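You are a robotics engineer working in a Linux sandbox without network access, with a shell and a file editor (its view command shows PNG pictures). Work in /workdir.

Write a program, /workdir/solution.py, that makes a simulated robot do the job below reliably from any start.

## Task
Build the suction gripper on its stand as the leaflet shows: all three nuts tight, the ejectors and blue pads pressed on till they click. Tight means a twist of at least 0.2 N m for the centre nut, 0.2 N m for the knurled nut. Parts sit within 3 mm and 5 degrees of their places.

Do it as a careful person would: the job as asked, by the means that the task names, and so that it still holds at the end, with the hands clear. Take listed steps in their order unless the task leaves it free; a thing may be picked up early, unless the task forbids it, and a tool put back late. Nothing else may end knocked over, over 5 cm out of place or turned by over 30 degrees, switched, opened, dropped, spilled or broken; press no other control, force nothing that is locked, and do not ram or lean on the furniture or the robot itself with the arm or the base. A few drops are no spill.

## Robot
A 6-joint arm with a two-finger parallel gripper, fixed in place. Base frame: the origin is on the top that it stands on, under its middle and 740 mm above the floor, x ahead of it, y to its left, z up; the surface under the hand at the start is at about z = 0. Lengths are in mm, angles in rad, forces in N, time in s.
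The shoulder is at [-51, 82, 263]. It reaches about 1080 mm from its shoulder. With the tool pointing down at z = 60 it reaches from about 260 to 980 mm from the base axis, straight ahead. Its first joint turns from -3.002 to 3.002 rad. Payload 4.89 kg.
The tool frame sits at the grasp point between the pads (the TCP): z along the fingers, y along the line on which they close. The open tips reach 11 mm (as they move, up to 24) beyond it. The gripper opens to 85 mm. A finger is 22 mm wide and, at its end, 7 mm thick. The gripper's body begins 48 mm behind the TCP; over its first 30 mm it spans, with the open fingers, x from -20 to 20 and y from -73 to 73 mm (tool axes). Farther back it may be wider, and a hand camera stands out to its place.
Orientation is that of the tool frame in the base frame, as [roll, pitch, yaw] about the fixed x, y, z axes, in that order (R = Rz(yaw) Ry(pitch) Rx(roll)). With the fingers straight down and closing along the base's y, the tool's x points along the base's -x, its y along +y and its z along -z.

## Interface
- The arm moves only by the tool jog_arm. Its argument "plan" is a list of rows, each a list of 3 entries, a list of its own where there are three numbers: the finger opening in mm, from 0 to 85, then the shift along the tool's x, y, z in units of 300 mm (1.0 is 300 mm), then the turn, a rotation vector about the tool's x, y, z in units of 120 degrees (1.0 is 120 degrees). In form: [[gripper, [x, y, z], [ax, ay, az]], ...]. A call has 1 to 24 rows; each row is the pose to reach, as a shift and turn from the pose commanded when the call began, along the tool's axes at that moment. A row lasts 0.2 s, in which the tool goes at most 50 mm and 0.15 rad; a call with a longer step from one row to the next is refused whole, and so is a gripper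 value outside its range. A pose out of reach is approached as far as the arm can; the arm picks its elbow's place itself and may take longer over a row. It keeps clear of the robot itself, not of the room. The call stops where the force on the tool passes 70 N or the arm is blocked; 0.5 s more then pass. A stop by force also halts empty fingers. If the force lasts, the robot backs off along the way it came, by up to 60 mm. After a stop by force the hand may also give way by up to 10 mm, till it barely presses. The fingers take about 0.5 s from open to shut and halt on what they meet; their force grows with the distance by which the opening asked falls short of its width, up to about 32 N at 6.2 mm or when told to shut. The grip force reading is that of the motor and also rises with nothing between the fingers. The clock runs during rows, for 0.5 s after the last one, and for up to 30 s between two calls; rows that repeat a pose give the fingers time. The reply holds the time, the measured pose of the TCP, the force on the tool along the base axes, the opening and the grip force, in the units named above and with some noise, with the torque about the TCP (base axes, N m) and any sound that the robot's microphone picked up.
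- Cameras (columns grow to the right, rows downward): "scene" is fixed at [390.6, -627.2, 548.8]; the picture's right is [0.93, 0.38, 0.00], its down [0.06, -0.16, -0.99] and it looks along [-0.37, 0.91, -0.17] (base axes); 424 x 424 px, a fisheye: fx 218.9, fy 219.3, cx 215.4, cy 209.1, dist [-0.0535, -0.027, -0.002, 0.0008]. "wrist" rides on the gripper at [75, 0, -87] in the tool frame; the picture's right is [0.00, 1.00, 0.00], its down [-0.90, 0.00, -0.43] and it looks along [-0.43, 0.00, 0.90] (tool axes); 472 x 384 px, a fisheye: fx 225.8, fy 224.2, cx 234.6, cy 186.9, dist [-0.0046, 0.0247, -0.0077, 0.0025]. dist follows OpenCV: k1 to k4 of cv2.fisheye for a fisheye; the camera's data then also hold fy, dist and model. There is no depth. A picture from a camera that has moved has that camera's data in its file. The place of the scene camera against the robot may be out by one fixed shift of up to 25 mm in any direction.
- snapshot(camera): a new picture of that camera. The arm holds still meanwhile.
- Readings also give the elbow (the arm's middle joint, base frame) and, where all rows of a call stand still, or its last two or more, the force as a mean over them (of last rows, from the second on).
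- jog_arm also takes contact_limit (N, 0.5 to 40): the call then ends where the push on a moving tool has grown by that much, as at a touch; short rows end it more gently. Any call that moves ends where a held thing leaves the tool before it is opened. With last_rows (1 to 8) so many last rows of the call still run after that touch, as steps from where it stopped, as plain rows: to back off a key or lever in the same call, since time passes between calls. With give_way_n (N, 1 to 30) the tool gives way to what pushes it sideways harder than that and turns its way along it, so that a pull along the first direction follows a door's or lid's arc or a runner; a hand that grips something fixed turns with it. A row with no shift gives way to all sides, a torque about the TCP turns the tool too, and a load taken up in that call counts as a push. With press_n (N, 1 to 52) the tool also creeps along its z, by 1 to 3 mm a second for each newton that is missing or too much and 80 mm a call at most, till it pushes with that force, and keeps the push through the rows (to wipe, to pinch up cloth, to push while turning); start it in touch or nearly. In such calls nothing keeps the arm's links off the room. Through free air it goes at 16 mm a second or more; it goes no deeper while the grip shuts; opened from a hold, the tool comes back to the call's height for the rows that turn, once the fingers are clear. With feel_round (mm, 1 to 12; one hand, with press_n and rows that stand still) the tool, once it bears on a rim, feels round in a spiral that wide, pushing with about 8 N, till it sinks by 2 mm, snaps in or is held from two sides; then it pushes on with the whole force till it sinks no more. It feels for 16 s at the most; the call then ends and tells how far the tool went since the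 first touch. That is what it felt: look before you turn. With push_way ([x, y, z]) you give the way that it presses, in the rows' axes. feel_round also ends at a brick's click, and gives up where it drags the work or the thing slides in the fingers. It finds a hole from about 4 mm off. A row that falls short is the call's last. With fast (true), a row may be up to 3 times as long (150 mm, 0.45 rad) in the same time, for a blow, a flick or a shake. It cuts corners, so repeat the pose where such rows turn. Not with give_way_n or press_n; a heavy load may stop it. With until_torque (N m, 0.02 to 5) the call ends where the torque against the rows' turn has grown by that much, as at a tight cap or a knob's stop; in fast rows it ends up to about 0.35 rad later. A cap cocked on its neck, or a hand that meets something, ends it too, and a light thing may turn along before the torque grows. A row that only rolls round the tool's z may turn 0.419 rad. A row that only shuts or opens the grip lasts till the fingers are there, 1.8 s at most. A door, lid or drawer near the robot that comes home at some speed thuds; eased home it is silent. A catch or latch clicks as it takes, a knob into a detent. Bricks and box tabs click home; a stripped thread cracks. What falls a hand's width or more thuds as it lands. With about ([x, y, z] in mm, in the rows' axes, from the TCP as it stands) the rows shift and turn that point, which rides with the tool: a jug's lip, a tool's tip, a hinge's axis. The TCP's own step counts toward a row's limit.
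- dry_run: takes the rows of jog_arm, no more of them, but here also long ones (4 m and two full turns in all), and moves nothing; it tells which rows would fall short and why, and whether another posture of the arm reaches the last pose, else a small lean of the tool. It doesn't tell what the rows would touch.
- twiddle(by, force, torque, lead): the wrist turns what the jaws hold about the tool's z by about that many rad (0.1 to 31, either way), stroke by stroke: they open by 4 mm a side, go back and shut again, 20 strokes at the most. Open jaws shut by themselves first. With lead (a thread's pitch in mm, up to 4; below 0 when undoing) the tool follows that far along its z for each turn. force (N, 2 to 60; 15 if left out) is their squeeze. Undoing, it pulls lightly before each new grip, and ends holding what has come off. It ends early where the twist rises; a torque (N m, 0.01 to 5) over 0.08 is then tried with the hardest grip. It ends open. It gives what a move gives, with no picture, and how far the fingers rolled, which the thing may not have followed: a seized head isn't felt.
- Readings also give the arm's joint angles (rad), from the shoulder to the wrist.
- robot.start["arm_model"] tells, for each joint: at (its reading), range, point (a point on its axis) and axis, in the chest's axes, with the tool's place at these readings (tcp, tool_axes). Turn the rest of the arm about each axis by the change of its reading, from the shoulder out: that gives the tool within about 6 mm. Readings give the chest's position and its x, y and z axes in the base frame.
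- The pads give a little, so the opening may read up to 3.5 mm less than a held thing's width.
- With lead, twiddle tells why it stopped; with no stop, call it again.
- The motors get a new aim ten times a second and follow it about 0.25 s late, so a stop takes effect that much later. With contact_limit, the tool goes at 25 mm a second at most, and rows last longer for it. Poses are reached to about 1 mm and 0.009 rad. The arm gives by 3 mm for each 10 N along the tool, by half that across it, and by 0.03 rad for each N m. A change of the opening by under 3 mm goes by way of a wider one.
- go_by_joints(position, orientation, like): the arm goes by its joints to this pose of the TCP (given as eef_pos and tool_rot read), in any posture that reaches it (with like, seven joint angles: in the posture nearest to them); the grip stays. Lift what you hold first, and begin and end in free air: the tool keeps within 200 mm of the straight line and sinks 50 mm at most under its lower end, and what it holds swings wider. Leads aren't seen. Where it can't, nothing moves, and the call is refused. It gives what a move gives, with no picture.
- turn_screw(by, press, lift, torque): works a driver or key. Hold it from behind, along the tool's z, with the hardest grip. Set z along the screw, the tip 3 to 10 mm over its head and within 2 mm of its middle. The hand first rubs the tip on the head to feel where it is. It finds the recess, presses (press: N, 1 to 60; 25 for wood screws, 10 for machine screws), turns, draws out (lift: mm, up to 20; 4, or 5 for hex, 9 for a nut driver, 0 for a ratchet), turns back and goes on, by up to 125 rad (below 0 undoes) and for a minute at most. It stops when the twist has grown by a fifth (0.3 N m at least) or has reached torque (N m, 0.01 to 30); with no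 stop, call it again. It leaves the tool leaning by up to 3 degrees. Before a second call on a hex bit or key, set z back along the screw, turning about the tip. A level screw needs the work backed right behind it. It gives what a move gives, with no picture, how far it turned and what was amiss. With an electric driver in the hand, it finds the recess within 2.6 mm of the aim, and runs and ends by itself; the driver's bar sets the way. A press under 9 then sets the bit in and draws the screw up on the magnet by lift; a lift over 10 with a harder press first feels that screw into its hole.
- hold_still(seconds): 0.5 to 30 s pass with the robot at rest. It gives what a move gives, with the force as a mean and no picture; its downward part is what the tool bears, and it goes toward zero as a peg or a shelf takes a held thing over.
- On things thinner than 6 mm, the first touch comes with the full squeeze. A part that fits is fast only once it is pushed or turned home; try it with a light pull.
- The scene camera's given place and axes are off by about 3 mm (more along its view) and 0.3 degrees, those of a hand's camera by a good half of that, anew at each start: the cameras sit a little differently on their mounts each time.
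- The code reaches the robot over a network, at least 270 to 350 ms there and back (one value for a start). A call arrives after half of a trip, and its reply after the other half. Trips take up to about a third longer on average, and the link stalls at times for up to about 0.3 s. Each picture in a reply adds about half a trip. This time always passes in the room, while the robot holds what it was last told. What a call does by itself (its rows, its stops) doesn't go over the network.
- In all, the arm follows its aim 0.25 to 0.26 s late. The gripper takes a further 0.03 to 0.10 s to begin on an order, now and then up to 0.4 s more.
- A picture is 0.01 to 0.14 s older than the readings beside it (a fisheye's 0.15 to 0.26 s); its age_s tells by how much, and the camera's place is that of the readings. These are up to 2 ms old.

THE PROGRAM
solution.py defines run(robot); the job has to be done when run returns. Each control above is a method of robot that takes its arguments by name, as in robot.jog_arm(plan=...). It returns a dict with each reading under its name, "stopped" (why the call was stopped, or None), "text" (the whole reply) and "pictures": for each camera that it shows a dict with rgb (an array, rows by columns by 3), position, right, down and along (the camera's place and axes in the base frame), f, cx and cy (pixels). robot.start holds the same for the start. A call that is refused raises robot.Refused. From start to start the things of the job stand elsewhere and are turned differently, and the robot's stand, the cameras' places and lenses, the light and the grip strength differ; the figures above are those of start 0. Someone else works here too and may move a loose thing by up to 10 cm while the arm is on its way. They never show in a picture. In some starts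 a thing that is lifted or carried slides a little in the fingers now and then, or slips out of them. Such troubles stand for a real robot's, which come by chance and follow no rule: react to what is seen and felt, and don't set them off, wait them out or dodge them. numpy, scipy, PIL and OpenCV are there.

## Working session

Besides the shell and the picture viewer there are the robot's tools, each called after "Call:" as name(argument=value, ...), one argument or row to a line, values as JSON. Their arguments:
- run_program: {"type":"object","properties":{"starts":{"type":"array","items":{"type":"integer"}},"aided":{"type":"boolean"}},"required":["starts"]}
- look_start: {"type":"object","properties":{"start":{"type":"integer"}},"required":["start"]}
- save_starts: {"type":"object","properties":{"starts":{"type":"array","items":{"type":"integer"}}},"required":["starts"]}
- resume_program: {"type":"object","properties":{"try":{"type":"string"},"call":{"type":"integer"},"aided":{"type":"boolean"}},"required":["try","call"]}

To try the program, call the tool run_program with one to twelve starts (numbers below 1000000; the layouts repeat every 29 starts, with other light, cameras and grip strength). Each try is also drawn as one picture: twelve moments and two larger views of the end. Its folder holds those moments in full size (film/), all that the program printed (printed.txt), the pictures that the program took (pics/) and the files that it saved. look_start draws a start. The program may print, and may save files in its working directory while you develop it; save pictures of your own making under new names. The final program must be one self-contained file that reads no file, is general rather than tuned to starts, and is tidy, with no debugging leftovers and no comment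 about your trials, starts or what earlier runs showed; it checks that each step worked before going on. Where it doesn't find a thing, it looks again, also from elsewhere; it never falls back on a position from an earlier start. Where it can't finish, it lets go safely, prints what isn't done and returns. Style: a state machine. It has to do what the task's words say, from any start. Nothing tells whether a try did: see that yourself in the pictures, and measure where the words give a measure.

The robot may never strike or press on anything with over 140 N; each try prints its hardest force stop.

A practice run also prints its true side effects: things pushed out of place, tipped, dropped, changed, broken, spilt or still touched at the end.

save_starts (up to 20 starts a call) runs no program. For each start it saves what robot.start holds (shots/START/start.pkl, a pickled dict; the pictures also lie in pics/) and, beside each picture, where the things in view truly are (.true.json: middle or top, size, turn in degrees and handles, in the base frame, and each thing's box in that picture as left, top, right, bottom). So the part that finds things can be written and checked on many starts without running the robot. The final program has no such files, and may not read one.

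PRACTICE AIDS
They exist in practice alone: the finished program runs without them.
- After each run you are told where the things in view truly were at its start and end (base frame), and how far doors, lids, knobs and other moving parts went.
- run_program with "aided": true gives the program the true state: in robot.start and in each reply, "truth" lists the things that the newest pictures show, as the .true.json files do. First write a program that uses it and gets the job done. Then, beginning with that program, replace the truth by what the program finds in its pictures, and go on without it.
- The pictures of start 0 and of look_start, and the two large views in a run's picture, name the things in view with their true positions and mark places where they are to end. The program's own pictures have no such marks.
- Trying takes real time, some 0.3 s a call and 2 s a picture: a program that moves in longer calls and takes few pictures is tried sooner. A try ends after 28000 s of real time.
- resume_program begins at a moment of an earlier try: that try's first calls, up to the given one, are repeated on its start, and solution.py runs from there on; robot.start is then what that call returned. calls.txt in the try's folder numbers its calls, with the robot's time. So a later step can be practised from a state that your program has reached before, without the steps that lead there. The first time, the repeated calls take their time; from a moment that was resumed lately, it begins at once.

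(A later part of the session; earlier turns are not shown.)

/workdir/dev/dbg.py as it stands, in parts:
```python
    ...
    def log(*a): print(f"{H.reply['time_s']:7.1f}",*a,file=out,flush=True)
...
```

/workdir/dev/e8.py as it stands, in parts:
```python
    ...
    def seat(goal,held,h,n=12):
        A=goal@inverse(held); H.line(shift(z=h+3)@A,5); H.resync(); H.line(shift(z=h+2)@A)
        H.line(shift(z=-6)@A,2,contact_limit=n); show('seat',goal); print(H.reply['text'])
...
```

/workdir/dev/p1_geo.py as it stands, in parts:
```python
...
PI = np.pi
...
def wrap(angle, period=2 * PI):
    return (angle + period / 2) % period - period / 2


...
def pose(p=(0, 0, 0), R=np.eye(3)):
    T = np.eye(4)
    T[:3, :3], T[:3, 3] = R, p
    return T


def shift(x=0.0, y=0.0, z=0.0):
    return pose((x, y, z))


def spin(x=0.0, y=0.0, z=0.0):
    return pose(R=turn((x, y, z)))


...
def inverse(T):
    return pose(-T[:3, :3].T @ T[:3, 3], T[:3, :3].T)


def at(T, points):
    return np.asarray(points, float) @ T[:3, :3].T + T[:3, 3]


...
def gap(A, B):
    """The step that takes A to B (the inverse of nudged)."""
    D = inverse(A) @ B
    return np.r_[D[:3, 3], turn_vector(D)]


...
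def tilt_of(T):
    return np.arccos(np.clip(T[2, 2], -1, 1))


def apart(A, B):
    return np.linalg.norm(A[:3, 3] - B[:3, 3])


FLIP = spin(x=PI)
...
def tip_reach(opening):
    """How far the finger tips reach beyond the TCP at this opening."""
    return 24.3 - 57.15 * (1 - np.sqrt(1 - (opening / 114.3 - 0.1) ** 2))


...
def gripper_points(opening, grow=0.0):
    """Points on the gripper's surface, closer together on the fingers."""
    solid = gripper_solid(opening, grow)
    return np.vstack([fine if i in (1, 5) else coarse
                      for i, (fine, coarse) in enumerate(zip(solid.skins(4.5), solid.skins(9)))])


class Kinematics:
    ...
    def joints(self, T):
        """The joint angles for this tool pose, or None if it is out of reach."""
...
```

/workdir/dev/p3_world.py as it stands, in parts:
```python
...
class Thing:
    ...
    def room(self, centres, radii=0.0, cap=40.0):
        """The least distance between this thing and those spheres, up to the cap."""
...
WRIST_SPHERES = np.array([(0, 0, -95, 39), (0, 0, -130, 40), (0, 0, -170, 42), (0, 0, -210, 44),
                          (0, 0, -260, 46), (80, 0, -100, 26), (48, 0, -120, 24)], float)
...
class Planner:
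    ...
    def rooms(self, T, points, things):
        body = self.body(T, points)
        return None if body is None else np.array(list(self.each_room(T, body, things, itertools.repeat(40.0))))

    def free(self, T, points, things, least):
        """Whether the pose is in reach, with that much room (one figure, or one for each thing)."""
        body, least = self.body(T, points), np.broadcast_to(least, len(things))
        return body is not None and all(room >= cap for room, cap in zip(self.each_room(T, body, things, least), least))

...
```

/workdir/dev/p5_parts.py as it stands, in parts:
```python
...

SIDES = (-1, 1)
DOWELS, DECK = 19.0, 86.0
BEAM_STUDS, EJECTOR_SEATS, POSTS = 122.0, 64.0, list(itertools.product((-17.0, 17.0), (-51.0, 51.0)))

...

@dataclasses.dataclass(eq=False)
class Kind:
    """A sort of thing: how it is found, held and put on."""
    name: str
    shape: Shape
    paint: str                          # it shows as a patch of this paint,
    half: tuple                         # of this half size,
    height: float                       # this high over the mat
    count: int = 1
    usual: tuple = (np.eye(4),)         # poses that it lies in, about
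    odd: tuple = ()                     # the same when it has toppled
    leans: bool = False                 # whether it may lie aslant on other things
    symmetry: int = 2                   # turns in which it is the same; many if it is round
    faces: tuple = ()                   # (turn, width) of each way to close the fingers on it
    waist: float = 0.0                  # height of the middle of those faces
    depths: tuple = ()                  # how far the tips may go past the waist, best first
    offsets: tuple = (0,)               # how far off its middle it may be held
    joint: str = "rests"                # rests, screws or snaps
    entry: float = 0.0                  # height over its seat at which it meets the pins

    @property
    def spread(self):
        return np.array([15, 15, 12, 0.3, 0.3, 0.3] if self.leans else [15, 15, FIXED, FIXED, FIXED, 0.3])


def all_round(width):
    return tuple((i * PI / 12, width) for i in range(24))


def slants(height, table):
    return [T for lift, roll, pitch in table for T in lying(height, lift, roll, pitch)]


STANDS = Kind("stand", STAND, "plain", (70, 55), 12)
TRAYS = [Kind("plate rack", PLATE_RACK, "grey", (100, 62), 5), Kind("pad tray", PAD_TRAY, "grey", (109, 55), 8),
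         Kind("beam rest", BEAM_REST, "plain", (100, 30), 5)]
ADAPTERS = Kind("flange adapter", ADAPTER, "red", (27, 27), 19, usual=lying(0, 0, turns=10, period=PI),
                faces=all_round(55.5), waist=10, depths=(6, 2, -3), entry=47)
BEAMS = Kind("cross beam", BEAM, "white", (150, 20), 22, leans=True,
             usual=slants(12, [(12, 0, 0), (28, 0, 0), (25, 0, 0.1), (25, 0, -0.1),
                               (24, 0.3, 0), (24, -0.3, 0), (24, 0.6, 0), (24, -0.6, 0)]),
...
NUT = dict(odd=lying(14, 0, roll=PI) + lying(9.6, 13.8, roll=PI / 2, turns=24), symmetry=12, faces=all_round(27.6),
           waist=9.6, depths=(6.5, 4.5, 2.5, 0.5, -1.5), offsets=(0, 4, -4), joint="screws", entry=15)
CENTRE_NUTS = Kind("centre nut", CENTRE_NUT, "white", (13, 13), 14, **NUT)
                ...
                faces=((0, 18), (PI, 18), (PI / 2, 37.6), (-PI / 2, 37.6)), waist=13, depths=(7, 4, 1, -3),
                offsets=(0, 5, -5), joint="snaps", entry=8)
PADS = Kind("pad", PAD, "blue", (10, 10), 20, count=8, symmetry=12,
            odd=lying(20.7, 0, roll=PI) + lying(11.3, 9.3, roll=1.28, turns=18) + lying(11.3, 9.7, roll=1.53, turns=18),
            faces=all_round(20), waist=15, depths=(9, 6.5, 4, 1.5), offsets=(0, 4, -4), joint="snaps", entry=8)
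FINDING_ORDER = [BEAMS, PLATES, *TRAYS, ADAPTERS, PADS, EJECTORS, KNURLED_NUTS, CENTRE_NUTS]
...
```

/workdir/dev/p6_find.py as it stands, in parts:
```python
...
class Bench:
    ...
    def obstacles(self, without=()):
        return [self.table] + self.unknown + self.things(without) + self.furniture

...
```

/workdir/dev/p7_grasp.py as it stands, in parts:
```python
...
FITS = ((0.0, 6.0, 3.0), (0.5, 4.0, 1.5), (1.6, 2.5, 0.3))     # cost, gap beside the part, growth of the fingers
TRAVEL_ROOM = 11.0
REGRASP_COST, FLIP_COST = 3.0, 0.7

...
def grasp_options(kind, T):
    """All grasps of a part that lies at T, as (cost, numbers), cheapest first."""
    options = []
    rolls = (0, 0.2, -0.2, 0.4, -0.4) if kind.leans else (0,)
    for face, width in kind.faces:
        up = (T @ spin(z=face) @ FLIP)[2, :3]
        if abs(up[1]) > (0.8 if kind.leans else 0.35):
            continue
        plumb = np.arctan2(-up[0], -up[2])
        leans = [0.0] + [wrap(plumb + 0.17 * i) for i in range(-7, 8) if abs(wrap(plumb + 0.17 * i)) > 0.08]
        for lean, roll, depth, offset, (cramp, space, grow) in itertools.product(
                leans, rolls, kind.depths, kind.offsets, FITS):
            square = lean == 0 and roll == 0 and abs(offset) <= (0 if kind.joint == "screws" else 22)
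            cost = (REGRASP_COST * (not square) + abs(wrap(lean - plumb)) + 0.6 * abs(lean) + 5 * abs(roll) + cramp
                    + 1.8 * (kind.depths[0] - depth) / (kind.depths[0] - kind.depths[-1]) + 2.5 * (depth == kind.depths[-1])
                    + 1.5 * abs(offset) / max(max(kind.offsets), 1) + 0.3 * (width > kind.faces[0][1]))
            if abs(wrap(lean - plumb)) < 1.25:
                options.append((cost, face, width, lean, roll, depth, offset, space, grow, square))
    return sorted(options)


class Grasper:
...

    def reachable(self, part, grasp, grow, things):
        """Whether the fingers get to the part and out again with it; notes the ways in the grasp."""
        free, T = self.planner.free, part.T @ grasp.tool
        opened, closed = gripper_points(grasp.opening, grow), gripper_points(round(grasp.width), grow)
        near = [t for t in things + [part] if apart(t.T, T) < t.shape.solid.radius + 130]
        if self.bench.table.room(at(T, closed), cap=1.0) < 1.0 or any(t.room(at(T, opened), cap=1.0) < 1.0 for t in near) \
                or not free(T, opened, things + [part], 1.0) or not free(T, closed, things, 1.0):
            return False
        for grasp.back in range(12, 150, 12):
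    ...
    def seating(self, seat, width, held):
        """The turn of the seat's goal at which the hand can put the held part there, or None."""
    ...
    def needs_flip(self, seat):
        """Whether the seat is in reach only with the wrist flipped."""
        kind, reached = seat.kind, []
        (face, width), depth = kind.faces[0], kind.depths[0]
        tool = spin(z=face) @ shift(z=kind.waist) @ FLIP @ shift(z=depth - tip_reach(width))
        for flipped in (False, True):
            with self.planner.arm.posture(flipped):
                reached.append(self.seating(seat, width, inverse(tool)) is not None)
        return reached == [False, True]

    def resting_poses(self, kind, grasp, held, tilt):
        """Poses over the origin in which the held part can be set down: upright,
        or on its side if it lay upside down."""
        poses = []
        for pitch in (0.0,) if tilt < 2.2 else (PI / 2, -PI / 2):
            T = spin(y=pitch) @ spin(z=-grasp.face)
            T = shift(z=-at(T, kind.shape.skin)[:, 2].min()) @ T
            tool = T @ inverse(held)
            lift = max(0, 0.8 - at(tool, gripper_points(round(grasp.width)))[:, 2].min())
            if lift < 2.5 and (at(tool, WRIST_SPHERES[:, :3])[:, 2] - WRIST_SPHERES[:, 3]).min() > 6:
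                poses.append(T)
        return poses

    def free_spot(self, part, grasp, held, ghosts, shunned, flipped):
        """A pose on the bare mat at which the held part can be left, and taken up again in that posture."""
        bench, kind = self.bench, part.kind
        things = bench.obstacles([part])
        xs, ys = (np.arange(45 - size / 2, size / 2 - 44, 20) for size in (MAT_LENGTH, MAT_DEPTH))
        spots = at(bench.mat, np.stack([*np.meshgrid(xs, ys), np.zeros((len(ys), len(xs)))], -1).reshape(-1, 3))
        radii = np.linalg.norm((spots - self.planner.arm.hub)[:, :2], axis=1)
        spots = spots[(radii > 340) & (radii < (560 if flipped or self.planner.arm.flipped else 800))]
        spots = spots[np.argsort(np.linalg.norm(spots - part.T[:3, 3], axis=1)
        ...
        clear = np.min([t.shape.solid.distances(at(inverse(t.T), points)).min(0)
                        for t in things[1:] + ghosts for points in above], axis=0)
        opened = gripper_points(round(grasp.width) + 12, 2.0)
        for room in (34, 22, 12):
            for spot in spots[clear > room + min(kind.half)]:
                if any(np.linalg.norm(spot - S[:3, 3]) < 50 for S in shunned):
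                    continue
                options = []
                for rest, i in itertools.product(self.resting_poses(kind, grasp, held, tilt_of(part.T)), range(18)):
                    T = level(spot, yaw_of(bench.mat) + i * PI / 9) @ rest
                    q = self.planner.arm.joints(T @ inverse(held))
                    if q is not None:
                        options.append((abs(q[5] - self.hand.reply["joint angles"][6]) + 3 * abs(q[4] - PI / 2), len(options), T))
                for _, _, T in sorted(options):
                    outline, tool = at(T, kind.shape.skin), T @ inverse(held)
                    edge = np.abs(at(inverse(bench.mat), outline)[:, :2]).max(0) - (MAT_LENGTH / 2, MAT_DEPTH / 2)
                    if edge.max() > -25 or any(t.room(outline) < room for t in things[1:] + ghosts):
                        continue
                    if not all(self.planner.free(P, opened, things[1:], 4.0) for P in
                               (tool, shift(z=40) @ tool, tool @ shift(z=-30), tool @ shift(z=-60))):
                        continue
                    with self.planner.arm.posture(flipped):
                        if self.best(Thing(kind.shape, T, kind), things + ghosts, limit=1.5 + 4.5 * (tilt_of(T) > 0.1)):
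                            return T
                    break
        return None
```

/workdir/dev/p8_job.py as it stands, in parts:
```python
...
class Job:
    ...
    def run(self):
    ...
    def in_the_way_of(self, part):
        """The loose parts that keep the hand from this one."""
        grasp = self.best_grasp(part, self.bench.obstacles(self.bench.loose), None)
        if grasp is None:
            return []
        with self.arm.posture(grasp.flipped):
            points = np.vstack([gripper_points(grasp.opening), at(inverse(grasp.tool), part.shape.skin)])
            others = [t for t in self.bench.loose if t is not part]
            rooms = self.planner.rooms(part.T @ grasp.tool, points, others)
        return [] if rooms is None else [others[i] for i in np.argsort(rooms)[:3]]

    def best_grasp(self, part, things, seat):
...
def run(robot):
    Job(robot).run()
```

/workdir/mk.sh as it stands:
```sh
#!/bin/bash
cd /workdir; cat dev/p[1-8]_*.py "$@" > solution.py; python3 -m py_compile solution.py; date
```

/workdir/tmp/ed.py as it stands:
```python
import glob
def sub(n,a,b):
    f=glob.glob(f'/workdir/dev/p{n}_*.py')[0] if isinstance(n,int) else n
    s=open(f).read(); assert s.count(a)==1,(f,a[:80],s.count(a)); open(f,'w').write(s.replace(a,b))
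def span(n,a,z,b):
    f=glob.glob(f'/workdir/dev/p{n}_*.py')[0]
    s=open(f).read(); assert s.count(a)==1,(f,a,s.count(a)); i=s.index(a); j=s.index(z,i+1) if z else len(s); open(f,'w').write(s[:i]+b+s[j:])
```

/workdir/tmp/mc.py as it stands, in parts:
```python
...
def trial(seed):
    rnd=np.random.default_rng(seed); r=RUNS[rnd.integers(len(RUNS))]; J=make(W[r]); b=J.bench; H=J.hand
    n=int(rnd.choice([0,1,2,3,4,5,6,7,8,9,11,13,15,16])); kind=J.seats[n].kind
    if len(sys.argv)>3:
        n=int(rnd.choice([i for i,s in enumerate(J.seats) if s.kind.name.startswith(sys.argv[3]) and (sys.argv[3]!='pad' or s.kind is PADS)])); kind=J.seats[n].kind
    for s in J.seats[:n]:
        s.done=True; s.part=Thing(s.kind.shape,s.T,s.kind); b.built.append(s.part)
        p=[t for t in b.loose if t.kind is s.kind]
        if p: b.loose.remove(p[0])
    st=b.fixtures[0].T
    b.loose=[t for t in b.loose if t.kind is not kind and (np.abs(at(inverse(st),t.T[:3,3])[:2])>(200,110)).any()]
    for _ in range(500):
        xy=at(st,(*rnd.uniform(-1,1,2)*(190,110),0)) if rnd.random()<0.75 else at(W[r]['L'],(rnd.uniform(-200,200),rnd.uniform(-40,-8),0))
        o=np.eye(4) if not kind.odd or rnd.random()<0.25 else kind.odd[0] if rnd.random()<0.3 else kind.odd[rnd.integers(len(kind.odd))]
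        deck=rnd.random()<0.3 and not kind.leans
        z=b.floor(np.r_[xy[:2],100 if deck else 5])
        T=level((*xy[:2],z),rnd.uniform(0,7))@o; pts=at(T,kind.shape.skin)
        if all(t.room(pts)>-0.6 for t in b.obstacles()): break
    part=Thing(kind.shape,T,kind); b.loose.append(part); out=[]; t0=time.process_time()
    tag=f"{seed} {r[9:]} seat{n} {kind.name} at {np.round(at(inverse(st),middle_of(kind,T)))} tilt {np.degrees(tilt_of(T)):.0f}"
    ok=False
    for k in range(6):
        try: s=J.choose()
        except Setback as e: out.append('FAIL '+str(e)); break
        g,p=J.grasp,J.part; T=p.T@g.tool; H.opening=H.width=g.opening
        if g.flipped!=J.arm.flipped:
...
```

```bash
cd /workdir && python3 - <<'E'
exec(open('tmp/ed.py').read())
sub(5,"""    faces: tuple = ()                   # (turn, width) of each way to close the fingers on it
""","""    faces: tuple = ()                   # (turn, width) of each way to close the fingers on its sides
""")
sub(5,"""    @property
    def spread(self):""","""    def holds(self):
        \"\"\"For each way to close the fingers on it: the frame of the finger tips, and the width.\"\"\"
        sides = [(spin(z=face) @ shift(z=self.waist) @ FLIP, width) for face, width in self.faces]
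        top = self.shape.solid.high[2]
        return sides + [(shift(z=top / 2) @ spin(x=s * PI / 2), top) for s in SIDES if self.odd]

    @property
    def spread(self):""")
sub(5,"offsets=(0, 4, -4), joint=\"screws\"","offsets=(0, 4, -4, 8, -8), joint=\"screws\"")
sub(5,"offsets=(0, 5, -5), joint","offsets=(0, 5, -5, 10, -10), joint")
sub(5,"offsets=(0, 4, -4), joint=\"snaps\"","offsets=(0, 4, -4, 8, -8), joint=\"snaps\"")
sub(7,"REGRASP_COST, FLIP_COST = 3.0, 0.7","REGRASP_COST, TOPPLED_COST, FLIP_COST = 3.0, 7.0, 0.7")
span(7,"@dataclasses.dataclass\nclass Grasp","    def reachable(",'''@dataclasses.dataclass
class Grasp:
    """tool is the tool's pose in the part's frame.  A square grasp is along the part's axis.
    After any other the part is set down, turned in one of the rests."""
    tool: np.ndarray
    width: float
    opening: float
    square: bool
    cost: float
    flipped: bool
    rests: list
    back: float = 0.0
    way_out: tuple = ()


def grasp_options(kind, T):
    """All grasps of a part that lies at T, as (cost, numbers), cheapest first."""
    options = []
    rolls = (0, 0.2, -0.2, 0.4, -0.4) if kind.leans else (0,)
    for hold, (frame, width) in enumerate(kind.holds()):
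        up = (T @ frame)[2, :3]
        if abs(up[1]) > (0.8 if kind.leans else 0.35):
            continue
        plumb, sideways = np.arctan2(-up[0], -up[2]), hold < len(kind.faces)
        leans = [0.0] + [wrap(plumb + 0.17 * i) for i in range(-8, 9) if abs(wrap(plumb + 0.17 * i)) > 0.08]
        for lean, roll, depth, offset, (cramp, space, grow) in itertools.product(
                leans, rolls, kind.depths, kind.offsets, FITS):
            square = sideways and lean == roll == 0 and abs(offset) <= (22 if kind.leans else 5 * (kind.joint != "screws"))
            cost = (REGRASP_COST * (not square) + abs(wrap(lean - plumb)) + 0.6 * abs(lean) * sideways + 5 * abs(roll)
                    + 1.8 * (kind.depths[0] - depth) / (kind.depths[0] - kind.depths[-1]) + 2.5 * (depth == kind.depths[-1])
                    + 2 * abs(offset) / max(max(kind.offsets), 1) + 0.3 * (width > kind.faces[0][1]) + cramp)
            if abs(wrap(lean - plumb)) < 1.4:
                options.append((cost, hold, lean, roll, depth, offset, space, grow, square))
    return sorted(options)


def resting_poses(kind, rests, width, held):
    """Of these turns, those in which the held part can be set down, as poses over the origin."""
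    poses = []
    for T in rests:
        T = shift(z=-at(T, kind.shape.skin)[:, 2].min()) @ T
        tool = T @ inverse(held)
        if at(tool, gripper_points(round(width)))[:, 2].min() > -1.7 \\
                and (at(tool, WRIST_SPHERES[:, :3])[:, 2] - WRIST_SPHERES[:, 3]).min() > 6:
            poses.append(T)
    return poses


class Grasper:
    """Chooses how to take a part, where to put it aside and how to hold it over its seat."""

    def __init__(self, planner, bench, hand):
        self.planner, self.bench, self.hand = planner, bench, hand

    def best(self, part, things, seat=None, shunned=(), limit=np.inf):
        """The cheapest grasp that clears the things; a square one has to suit the seat as well.
        A toppled part is righted a quarter turn at a time, or else moved as it lies."""
        kind, arm, holds = part.kind, self.planner.arm, part.kind.holds()
        in_reach, best = {}, None
        for cost, hold, lean, roll, depth, offset, space, grow, square in grasp_options(kind, part.T):
            if cost >= limit:
                break
            if not in_reach.get((hold, lean, roll), True):
                continue
            frame, width = holds[hold]
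            width = width * np.cos(roll) + 2 * kind.waist * abs(np.sin(roll))
            tool = frame @ shift(offset * kind.leans) @ spin(y=lean) @ spin(x=roll) \\
                @ shift(offset * (not kind.leans), 0, depth - tip_reach(width))
            T, held = part.T @ tool, inverse(tool)
            if (hold, lean, roll) not in in_reach:
                in_reach[hold, lean, roll] = all(self.planner.free(T @ shift(z=z), np.zeros((0, 3)), things, -14)
                                                 for z in (0, -45))
            q = arm.joints(T)
            if q is None or not in_reach[hold, lean, roll]:
                continue
            cost += 0.06 * abs(q[5]) + sum(2.0 for S in shunned if np.linalg.norm(gap(S, T)[3:]) < 0.4 and apart(S, T) < 15)
            pitches = () if hold >= len(kind.faces) else (0.0,) if tilt_of(part.T) < 2.2 else (PI / 2, -PI / 2)
            rests = resting_poses(kind, [spin(y=p) @ pose(R=(FLIP @ inverse(frame))[:3, :3]) for p in pitches], width, held)
            if not rests and tilt_of(part.T) > 1:
                rests, square, cost = [pose(R=part.T[:3, :3])], False, cost + TOPPLED_COST
            grasp = Grasp(tool, width, round(width + 2 * space), square, cost, arm.flipped, rests)
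            if cost >= limit or not (square or rests) or not self.reachable(part, grasp, grow, things):
                continue
            if square and seat is not None and self.seating(seat, width, held) is None:
                grasp.square, grasp.cost = False, cost + REGRASP_COST
            if (grasp.square or rests) and grasp.cost < limit:
                best, limit = grasp, grasp.cost
        return best

''')
span(7,"    def resting_poses(self","    def free_spot(","")
sub(7,"""        (face, width), depth = kind.faces[0], kind.depths[0]
        tool = spin(z=face) @ shift(z=kind.waist) @ FLIP @ shift(z=depth - tip_reach(width))
""","""        frame, width = kind.holds()[0]
        tool = frame @ shift(z=kind.depths[0] - tip_reach(width))
""")
sub(7,"itertools.product(self.resting_poses(kind, grasp, held, tilt_of(part.T)), range(18))","itertools.product(resting_poses(kind, grasp.rests, grasp.width, held), range(18))")
sub(7,"limit=1.5 + 4.5 * (tilt_of(T) > 0.1))","limit=1.5 if tilt_of(T) < 0.1 else 9)")
sub('tmp/mc.py',"        deck=rnd","        if len(sys.argv)>4: xy=at(b.mat,(rnd.uniform(-300,300),-170,0))\n        deck=rnd")
sub('tmp/mc.py',"if len(sys.argv)>3:","if len(sys.argv)>3 and sys.argv[3]!='-':")
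sub('tmp/mc.py',"all(t.room(pts)>-0.6 for t in b.obstacles())","all(t.room(pts)>(-0.6 if len(sys.argv)<5 or t is b.table else 35) for t in b.obstacles())")
E
OMP_NUM_THREADS=1 timeout 560 python3 tmp/mc.py 0 60 - open > tmp/mc.out 2>&1; grep -c ^ok tmp/mc.out; grep -v "tilt 0" tmp/mc.out | cut -c1-150 | head -40
```

```text
57
ok   1 15 seat7 ejector at [-142.  -71.   10.] tilt 90 ['eject5.7', 'eject0.1'] cpu 1
ok   0 25 seat8 ejector at [142. -68.   8.] tilt 90 ['eject11.9', 'eject5.6', 'eject0.0'] cpu 3
ok   6 14 seat7 ejector at [167. -74.  18.] tilt 90 ['eject11.2', 'eject7.8', 'eject0.1'] cpu 11
ok   7 28 seat8 ejector at [-145.  -69.    8.] tilt 90 ['eject12.0', 'eject5.6', 'eject0.1'] cpu 3
ok   4 22 seat16 pad at [-122.  -72.    9.] tilt 73 ['pad14.2', 'pad7.5', 'pad0.0'] cpu 18
ok   10 23 seat16 pad at [117. -71.   5.] tilt 180 ['pad13.2', 'pad7.0', 'pad0.1'] cpu 17
ok   13 27 seat15 pad at [156. -68.   4.] tilt 180 ['pad12.1', 'pad6.5', 'pad0.0'] cpu 16
ok   14 5 seat13 pad at [124. -70.  10.] tilt 73 ['pad13.8', 'pad7.5', 'pad0.1'] cpu 15
ok   15 28 seat9 pad at [138. -67.   5.] tilt 180 ['pad12.1', 'pad6.5', 'pad0.1'] cpu 15
ok   17 22 seat13 pad at [-144.  -72.    9.] tilt 73 ['pad14.8', 'pad7.5', 'pad0.0'] cpu 17
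ok   21 9 seat11 pad at [166. -69.   7.] tilt 180 ['pad12.1', 'pad7.1', 'pad0.0'] cpu 25
ok   23 1 seat9 pad at [-173.  -74.   10.] tilt 73 ['pad6.7', 'pad0.0'] cpu 4
ok   22 23 seat5 knurled nut at [-151.  -70.    4.] tilt 180 ['knurl9.1', 'knurl7.4', 'knurl0.0'] cpu 51
ok   26 26 seat6 knurled nut at [-147.  -67.    5.] tilt 180 ['knurl10.2', 'knurl5.2', 'knurl0.0'] cpu 25
ok   27 0 seat9 pad at [-180.  -66.   10.] tilt 88 ['pad12.8', 'pad5.9', 'pad0.0'] cpu 20
ok   32 26 seat2 centre nut at [-130.  -67.   14.] tilt 90 ['centr5.2', 'centr0.0'] cpu 4
ok   31 17 seat15 pad at [-157.  -67.    9.] tilt 73 ['pad6.7', 'pad0.0'] cpu 17
ok   33 26 seat6 knurled nut at [162. -67.   5.] tilt 180 ['knurl10.2', 'knurl5.3', 'knurl0.0'] cpu 14
ok   38 7 seat6 knurled nut at [-179.  -72.   13.] tilt 90 ['knurl5.2', 'knurl0.0'] cpu 4
ok   39 32 seat7 ejector at [-168.  -79.   19.] tilt 90 ['eject5.2', 'eject0.5'] cpu 2
ok   40 17 seat11 pad at [-135.  -66.    9.] tilt 73 ['pad8.5', 'pad0.0'] cpu 5
ok   36 11 seat2 centre nut at [-136.  -70.    4.] tilt 180 ['centr9.1', 'centr7.1', 'centr0.0'] cpu 33
ok   41 20 seat16 pad at [142. -74.   8.] tilt 73 ['pad6.6', 'pad0.6'] cpu 10
ok   45 27 seat8 ejector at [-132.  -71.    7.] tilt 90 ['eject5.7', 'eject0.1'] cpu 2
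ok   43 16 seat9 pad at [154. -68.   5.] tilt 180 ['pad13.2', 'pad7.0', 'pad0.0'] cpu 25
ok   47 2 seat11 pad at [-125.  -74.    8.] tilt 88 ['pad6.5', 'pad0.0'] cpu 3
ok   46 16 seat15 pad at [141. -68.   5.] tilt 180 ['pad13.2', 'pad7.0', 'pad0.1'] cpu 20
ok   50 23 seat13 pad at [130. -73.  10.] tilt 73 ['pad6.7', 'pad0.1'] cpu 6
ok   48 4 seat5 knurled nut at [130. -66.   2.] tilt 180 ['knurl9.1', 'knurl6.1', 'knurl0.0'] cpu 24
ok   55 28 seat13 pad at [148. -70.   9.] tilt 88 ['pad9.5', 'pad0.0'] cpu 14
ok   56 11 seat11 pad at [-166.  -68.   10.] tilt 88 ['pad12.8', 'pad5.9', 'pad0.0'] cpu 18
ok   57 1 seat9 pad at [156. -71.   5.] tilt 180 ['pad13.2', 'pad6.5', 'pad0.0'] cpu 18
ok   59 24 seat8 ejector at [129. -71.   9.] tilt 90 ['eject11.9', 'eject5.7', 'eject0.0'] cpu 8
```

```bash
cd /workdir && python3 - <<'E'
exec(open('tmp/ed.py').read())
sub(5,"""    def holds(self):
        \"\"\"For each way to close the fingers on it: the frame of the finger tips, and the width.\"\"\"
        sides = [(spin(z=face) @ shift(z=self.waist) @ FLIP, width) for face, width in self.faces]
        top = self.shape.solid.high[2]
""","""    def holds(self, T):
        \"\"\"For each way to close the fingers on it as it lies: the frame of the finger tips, and the width.\"\"\"
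        waist, top = self.waist * (0.77 if tilt_of(T) > UPSIDE_DOWN else 1), self.shape.solid.high[2]
        sides = [(spin(z=face) @ shift(z=waist) @ FLIP, width) for face, width in self.faces]
""")
sub(5,"SIDES = (-1, 1)\n","SIDES = (-1, 1)\nTOPPLED, UPSIDE_DOWN = 1.0, 2.2\n")
sub(7,"enumerate(kind.holds())","enumerate(kind.holds(T))")
sub(7,"part.kind.holds()","part.kind.holds(part.T)")
sub(7,"kind.holds()[0]","kind.holds(seat.goal)[0]")
sub(7,"tilt_of(part.T) < 2.2","tilt_of(part.T) < UPSIDE_DOWN")
sub(7,"tilt_of(part.T) > 1:","tilt_of(part.T) > TOPPLED:")
E
OMP_NUM_THREADS=1 timeout 570 python3 tmp/mc.py 0 110 > tmp/mc.out 2>&1; grep -c ^ok tmp/mc.out; grep -v ^ok tmp/mc.out | cut -c1-150 | head -40; grep ^ok tmp/mc.out | grep "tilt 180" | head -5
```

```text
37
BAD  8 22 seat4 pad plate at [-139.  -38.    3.] tilt 0 ["FAIL the pad plate can't be grasped"] cpu 5
BAD  6 14 seat7 ejector at [-50. -28.  19.] tilt 90 ['pad0.0', 'pad4.4', 'pad0.0', 'pad1.2', 'pad1.1', 'pad0.0'] cpu 285
BAD  20 26 seat3 pad plate at [-144.    5.    4.] tilt 0 ["FAIL the pad plate can't be grasped"] cpu 29
BAD  30 2 seat3 pad plate at [-155.   20.    3.] tilt 0 ["FAIL the pad plate can't be grasped"] cpu 28
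BAD  38 7 seat6 knurled nut at [84. 30.  4.] tilt 180 ["FAIL the knurled nut can't be grasped"] cpu 11
ok   10 23 seat16 pad at [125. -77.   5.] tilt 180 ['pad10.0', 'pad6.4', 'pad0.0'] cpu 78
ok   15 28 seat9 pad at [-114.  141.    5.] tilt 180 ['pad9.6', 'pad7.9', 'pad0.0'] cpu 101
ok   27 0 seat9 pad at [ 80. 136.   5.] tilt 180 ['pad9.4', 'pad6.4', 'pad0.0'] cpu 59
```

```bash
cd /workdir && cat > tmp/t1.py <<'E'
import sys; sys.argv=['x','0','1']
exec(open('/workdir/tmp/mc.py').read().split("if __name__")[0])
import cProfile,pstats
cProfile.run('trial(15)','/tmp/prof'); pstats.Stats('/tmp/prof').sort_stats('cumtime').print_stats(22)
E
OMP_NUM_THREADS=1 python3 tmp/t1.py | cut -c1-130 | grep -v "^$" | head -32
```

```text
Traceback (most recent call last):
  File "/workdir/tmp/t1.py", line 2, in <module>
    exec(open('/workdir/tmp/mc.py').read().split("if __name__")[0])
    ~~~~^^^^^^^^^^^^^^^^^^^^^^^^^^^^^^^^^^^^^^^^^^^^^^^^^^^^^^^^^^^
  File "<string>", line 1
    exec(open('/workdir/tmp/gp.py').read().split("
                                                 ^
SyntaxError: unterminated string literal (detected at line 1)
```

```bash
cd /workdir && sed -i 's/split("if __name__")\[0\])$/rsplit("if __name__",1)[0])/' tmp/t1.py; OMP_NUM_THREADS=1 python3 tmp/t1.py | cut -c1-130 | grep -v "^$" | head -30
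```

```text
ok   15 28 seat9 pad at [-114.  141.    5.] tilt 180 ['pad9.6', 'pad7.9', 'pad0.0'] cpu 97
Tue Dec 22 00:41:34 2026    /tmp/prof
         31129254 function calls (31114905 primitive calls) in 97.087 seconds
   Ordered by: cumulative time
   List reduced from 291 to 22 due to restriction <22>
   ncalls  tottime  percall  cumtime  percall filename:lineno(function)
        1    0.000    0.000   97.087   97.087 {built-in method builtins.exec}
        1    0.000    0.000   97.087   97.087 <string>:1(<module>)
        1    0.002    0.002   97.087   97.087 <string>:2(trial)
       42    7.467    0.178   90.309    2.150 <string>:1355(best)
        4    0.000    0.000   85.972   21.493 <string>:1841(free_spot)
        4    0.118    0.029   85.971   21.493 <string>:1449(free_spot)
11988/5265    0.037    0.000   52.012    0.010 {built-in method builtins.any}
        3    0.000    0.000   51.628   17.209 <string>:1766(choose)
        3    0.000    0.000   51.501   17.167 <string>:1827(plan)
   110925    4.800    0.000   32.217    0.000 <string>:244(joints)
   110932    8.585    0.000   25.885    0.000 <string>:219(coordinates)
14702/7118    0.103    0.000   22.023    0.003 {built-in method builtins.all}
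    10160    0.160    0.000   21.967    0.002 <string>:648(free)
    14463    0.110    0.000   16.470    0.001 <string>:1371(<genexpr>)
    10166    0.523    0.000   11.943    0.001 <string>:620(body)
    95514    1.361    0.000    9.693    0.000 <string>:1337(resting_poses)
        3    0.001    0.000    9.317    3.106 <string>:1815(best_grasp)
   183713    5.618    0.000    9.233    0.000 <string>:592(room)
   156492    0.194    0.000    9.218    0.000 <string>:651(<genexpr>)
   989041    3.626    0.000    9.183    0.000 <string>:44(pose)
   156606    0.702    0.000    9.044    0.000 <string>:635(each_room)
```

```bash
cd /workdir && python3 - <<'E'
exec(open('tmp/ed.py').read())
sub(7,"""        for lean, roll, depth, offset, (cramp, space, grow) in itertools.product(
                leans, rolls, kind.depths, kind.offsets, FITS):
""","""        for lean, roll, depth, offset in itertools.product(leans, rolls, kind.depths, kind.offsets):
""")
sub(7," + 0.3 * (width > kind.faces[0][1]) + cramp)"," + 0.3 * (width > kind.faces[0][1]))")
sub(7,"options.append((cost, hold, lean, roll, depth, offset, space, grow, square))","options.append((cost, hold, lean, roll, depth, offset, square))")
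sub(7,"""        if at(tool, gripper_points(round(width)))[:, 2].min() > -1.7 \\
                and (at(tool, WRIST_SPHERES[:, :3])[:, 2] - WRIST_SPHERES[:, 3]).min() > 6:
""","""        if headroom(tool, width) > -1.7:
""")
sub(7,"def resting_poses(kind,",'''def headroom(tool, width):
    """How high the lowest point of the hand is over the mat."""
    wrist = (at(tool, WRIST_SPHERES[:, :3])[:, 2] - WRIST_SPHERES[:, 3]).min() - 7
    return min(wrist, at(tool, gripper_points(round(width)))[:, 2].min())


def resting_poses(kind,''')
span(7,"        in_reach, best = {}, None\n","    def reachable(",'''        in_reach, best = {}, None
        for cost, hold, lean, roll, depth, offset, square in grasp_options(kind, part.T):
            if cost >= limit:
                break
            if not in_reach.get((hold, lean, roll), True):
                continue
            frame, width = holds[hold]
            width = width * np.cos(roll) + 2 * kind.waist * abs(np.sin(roll))
            tool = frame @ shift(offset * kind.leans) @ spin(y=lean) @ spin(x=roll) \\
                @ shift(offset * (not kind.leans), 0, depth - tip_reach(width))
            T, held = part.T @ tool, inverse(tool)
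            if headroom(T, width) < 1.0:
                continue
            pitches = () if hold >= len(kind.faces) else (0.0,) if tilt_of(part.T) < UPSIDE_DOWN else (PI / 2, -PI / 2)
            rests = resting_poses(kind, [spin(y=p) @ pose(R=(FLIP @ inverse(frame))[:3, :3]) for p in pitches], width, held)
            if not rests and tilt_of(part.T) > TOPPLED:
                rests, square, cost = [pose(R=part.T[:3, :3])], False, cost + TOPPLED_COST
            if cost >= limit or not (square or rests):
                continue
            if (hold, lean, roll) not in in_reach:
                in_reach[hold, lean, roll] = all(self.planner.free(T @ shift(z=z), np.zeros((0, 3)), things, -14)
                                                 for z in (0, -45))
            q = arm.joints(T) if in_reach[hold, lean, roll] else None
            if q is None:
                continue
            cost += 0.06 * abs(q[5]) + sum(2.0 for S in shunned if apart(S, T) < 15 and np.linalg.norm(gap(S, T)[3:]) < 0.4)
            for cramp, space, grow in FITS:
                grasp = Grasp(tool, width, round(width + 2 * space), square, cost + cramp, arm.flipped, rests)
                if grasp.cost < limit and self.reachable(part, grasp, grow, things):
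                    if square and seat is not None and self.seating(seat, width, held) is None:
                        grasp.square, grasp.cost = False, grasp.cost + REGRASP_COST
                    if (grasp.square or rests) and grasp.cost < limit:
                        best, limit = grasp, grasp.cost
                    break
        return best

''')
sub(7,"""        if self.bench.table.room(at(T, closed), cap=1.0) < 1.0 or any(t.room(at(T, opened), cap=1.0) < 1.0 for t in near) \\
""","""        if any(t.room(at(T, opened), cap=1.0) < 1.0 for t in near) \\
""")
sub(8,"""            rooms = self.planner.rooms(part.T @ grasp.tool, points, others)
        return [] if rooms is None else [others[i] for i in np.argsort(rooms)[:3]]
""","""            rooms = np.min([self.planner.rooms(part.T @ grasp.tool @ step, points, others)
                            for step in (np.eye(4), shift(z=-grasp.back), *grasp.way_out)], axis=0)
        return [others[i] for i in np.argsort(rooms) if rooms[i] < TRAVEL_ROOM + 1]
""")
E
OMP_NUM_THREADS=1 timeout 570 python3 tmp/mc.py 0 130 > tmp/mc.out 2>&1; grep -c ^ok tmp/mc.out; grep -v ^ok tmp/mc.out | cut -c1-150 | head -40; grep ^ok tmp/mc.out | grep "tilt 180" | head -3
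```

```text
93
BAD  8 22 seat4 pad plate at [-139.  -38.    3.] tilt 0 ["FAIL the pad plate can't be grasped"] cpu 2
BAD  6 14 seat7 ejector at [-50. -28.  19.] tilt 90 ["FAIL the ejector can't be grasped"] cpu 12
BAD  20 26 seat3 pad plate at [-144.    5.    4.] tilt 0 ["FAIL the pad plate can't be grasped"] cpu 15
BAD  30 2 seat3 pad plate at [-155.   20.    3.] tilt 0 ["FAIL the pad plate can't be grasped"] cpu 17
BAD  38 7 seat6 knurled nut at [84. 30.  4.] tilt 180 ["FAIL the knurled nut can't be grasped"] cpu 11
BAD  46 16 seat15 pad at [-86.  27.   5.] tilt 180 ["FAIL the pad can't be grasped"] cpu 13
BAD  49 1 seat5 knurled nut at [-41.  27.  14.] tilt 180 ["FAIL the knurled nut can't be grasped"] cpu 41
BAD  58 16 seat4 pad plate at [-137.    6.    4.] tilt 0 ["FAIL the pad plate can't be grasped"] cpu 5
BAD  74 6 seat15 pad at [65. 40. 20.] tilt 73 ["FAIL the pad can't be grasped"] cpu 4
BAD  86 28 seat8 ejector at [ 43. -29.  19.] tilt 90 ["FAIL the ejector can't be grasped"] cpu 4
BAD  91 22 seat3 pad plate at [149. -22.   3.] tilt 0 ["FAIL the pad plate can't be grasped"] cpu 13
BAD  101 9 seat16 pad at [109.  24.  12.] tilt 88 ["FAIL the pad can't be grasped"] cpu 2
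ok   10 23 seat16 pad at [125. -77.   5.] tilt 180 ['pad10.0', 'pad6.4', 'pad0.0'] cpu 25
ok   15 28 seat9 pad at [-114.  141.    5.] tilt 180 ['pad9.6', 'pad7.9', 'pad0.0'] cpu 31
ok   27 0 seat9 pad at [ 80. 136.   5.] tilt 180 ['pad9.4', 'pad6.4', 'pad0.0'] cpu 18
```

```bash
cd /workdir
cat > tmp/rep.py <<'E'
import sys,glob,re
for f in sorted(glob.glob(f'/workdir/runs/{sys.argv[1]}*/log.txt')):
    L=open(f).read().splitlines(); hs=[(float(l.split()[2]),L[i+1].split('SAY')[-1][5:9]) for i,l in enumerate(L[:-1]) if l.split()[1]=='height' and l.split()[2]!='None' and 'is on' in L[i+1]]
    print(f.split('/')[-2],L[-1].split()[0],'cpu %.0f'%float(L[-1].split()[-1]) if 'cpu' in L[-1] else '?','aside',sum('aside' in l and 'SAY put the' in l for l in L),'detects',sum(' detect ' in l for l in L),'snaps',sum('heard: snap' in l for l in L),'maxh %.1f'%max([h for h,_ in hs] or [0]),[l.split('SAY')[1] for l in L if 'found' in l])
E
./mk.sh dev/dbg.py; (OMP_NUM_THREADS=1 nohup python3 tmp/gp.py > tmp/gp.out 2>&1 &)
```

```text
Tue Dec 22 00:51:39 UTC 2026
```

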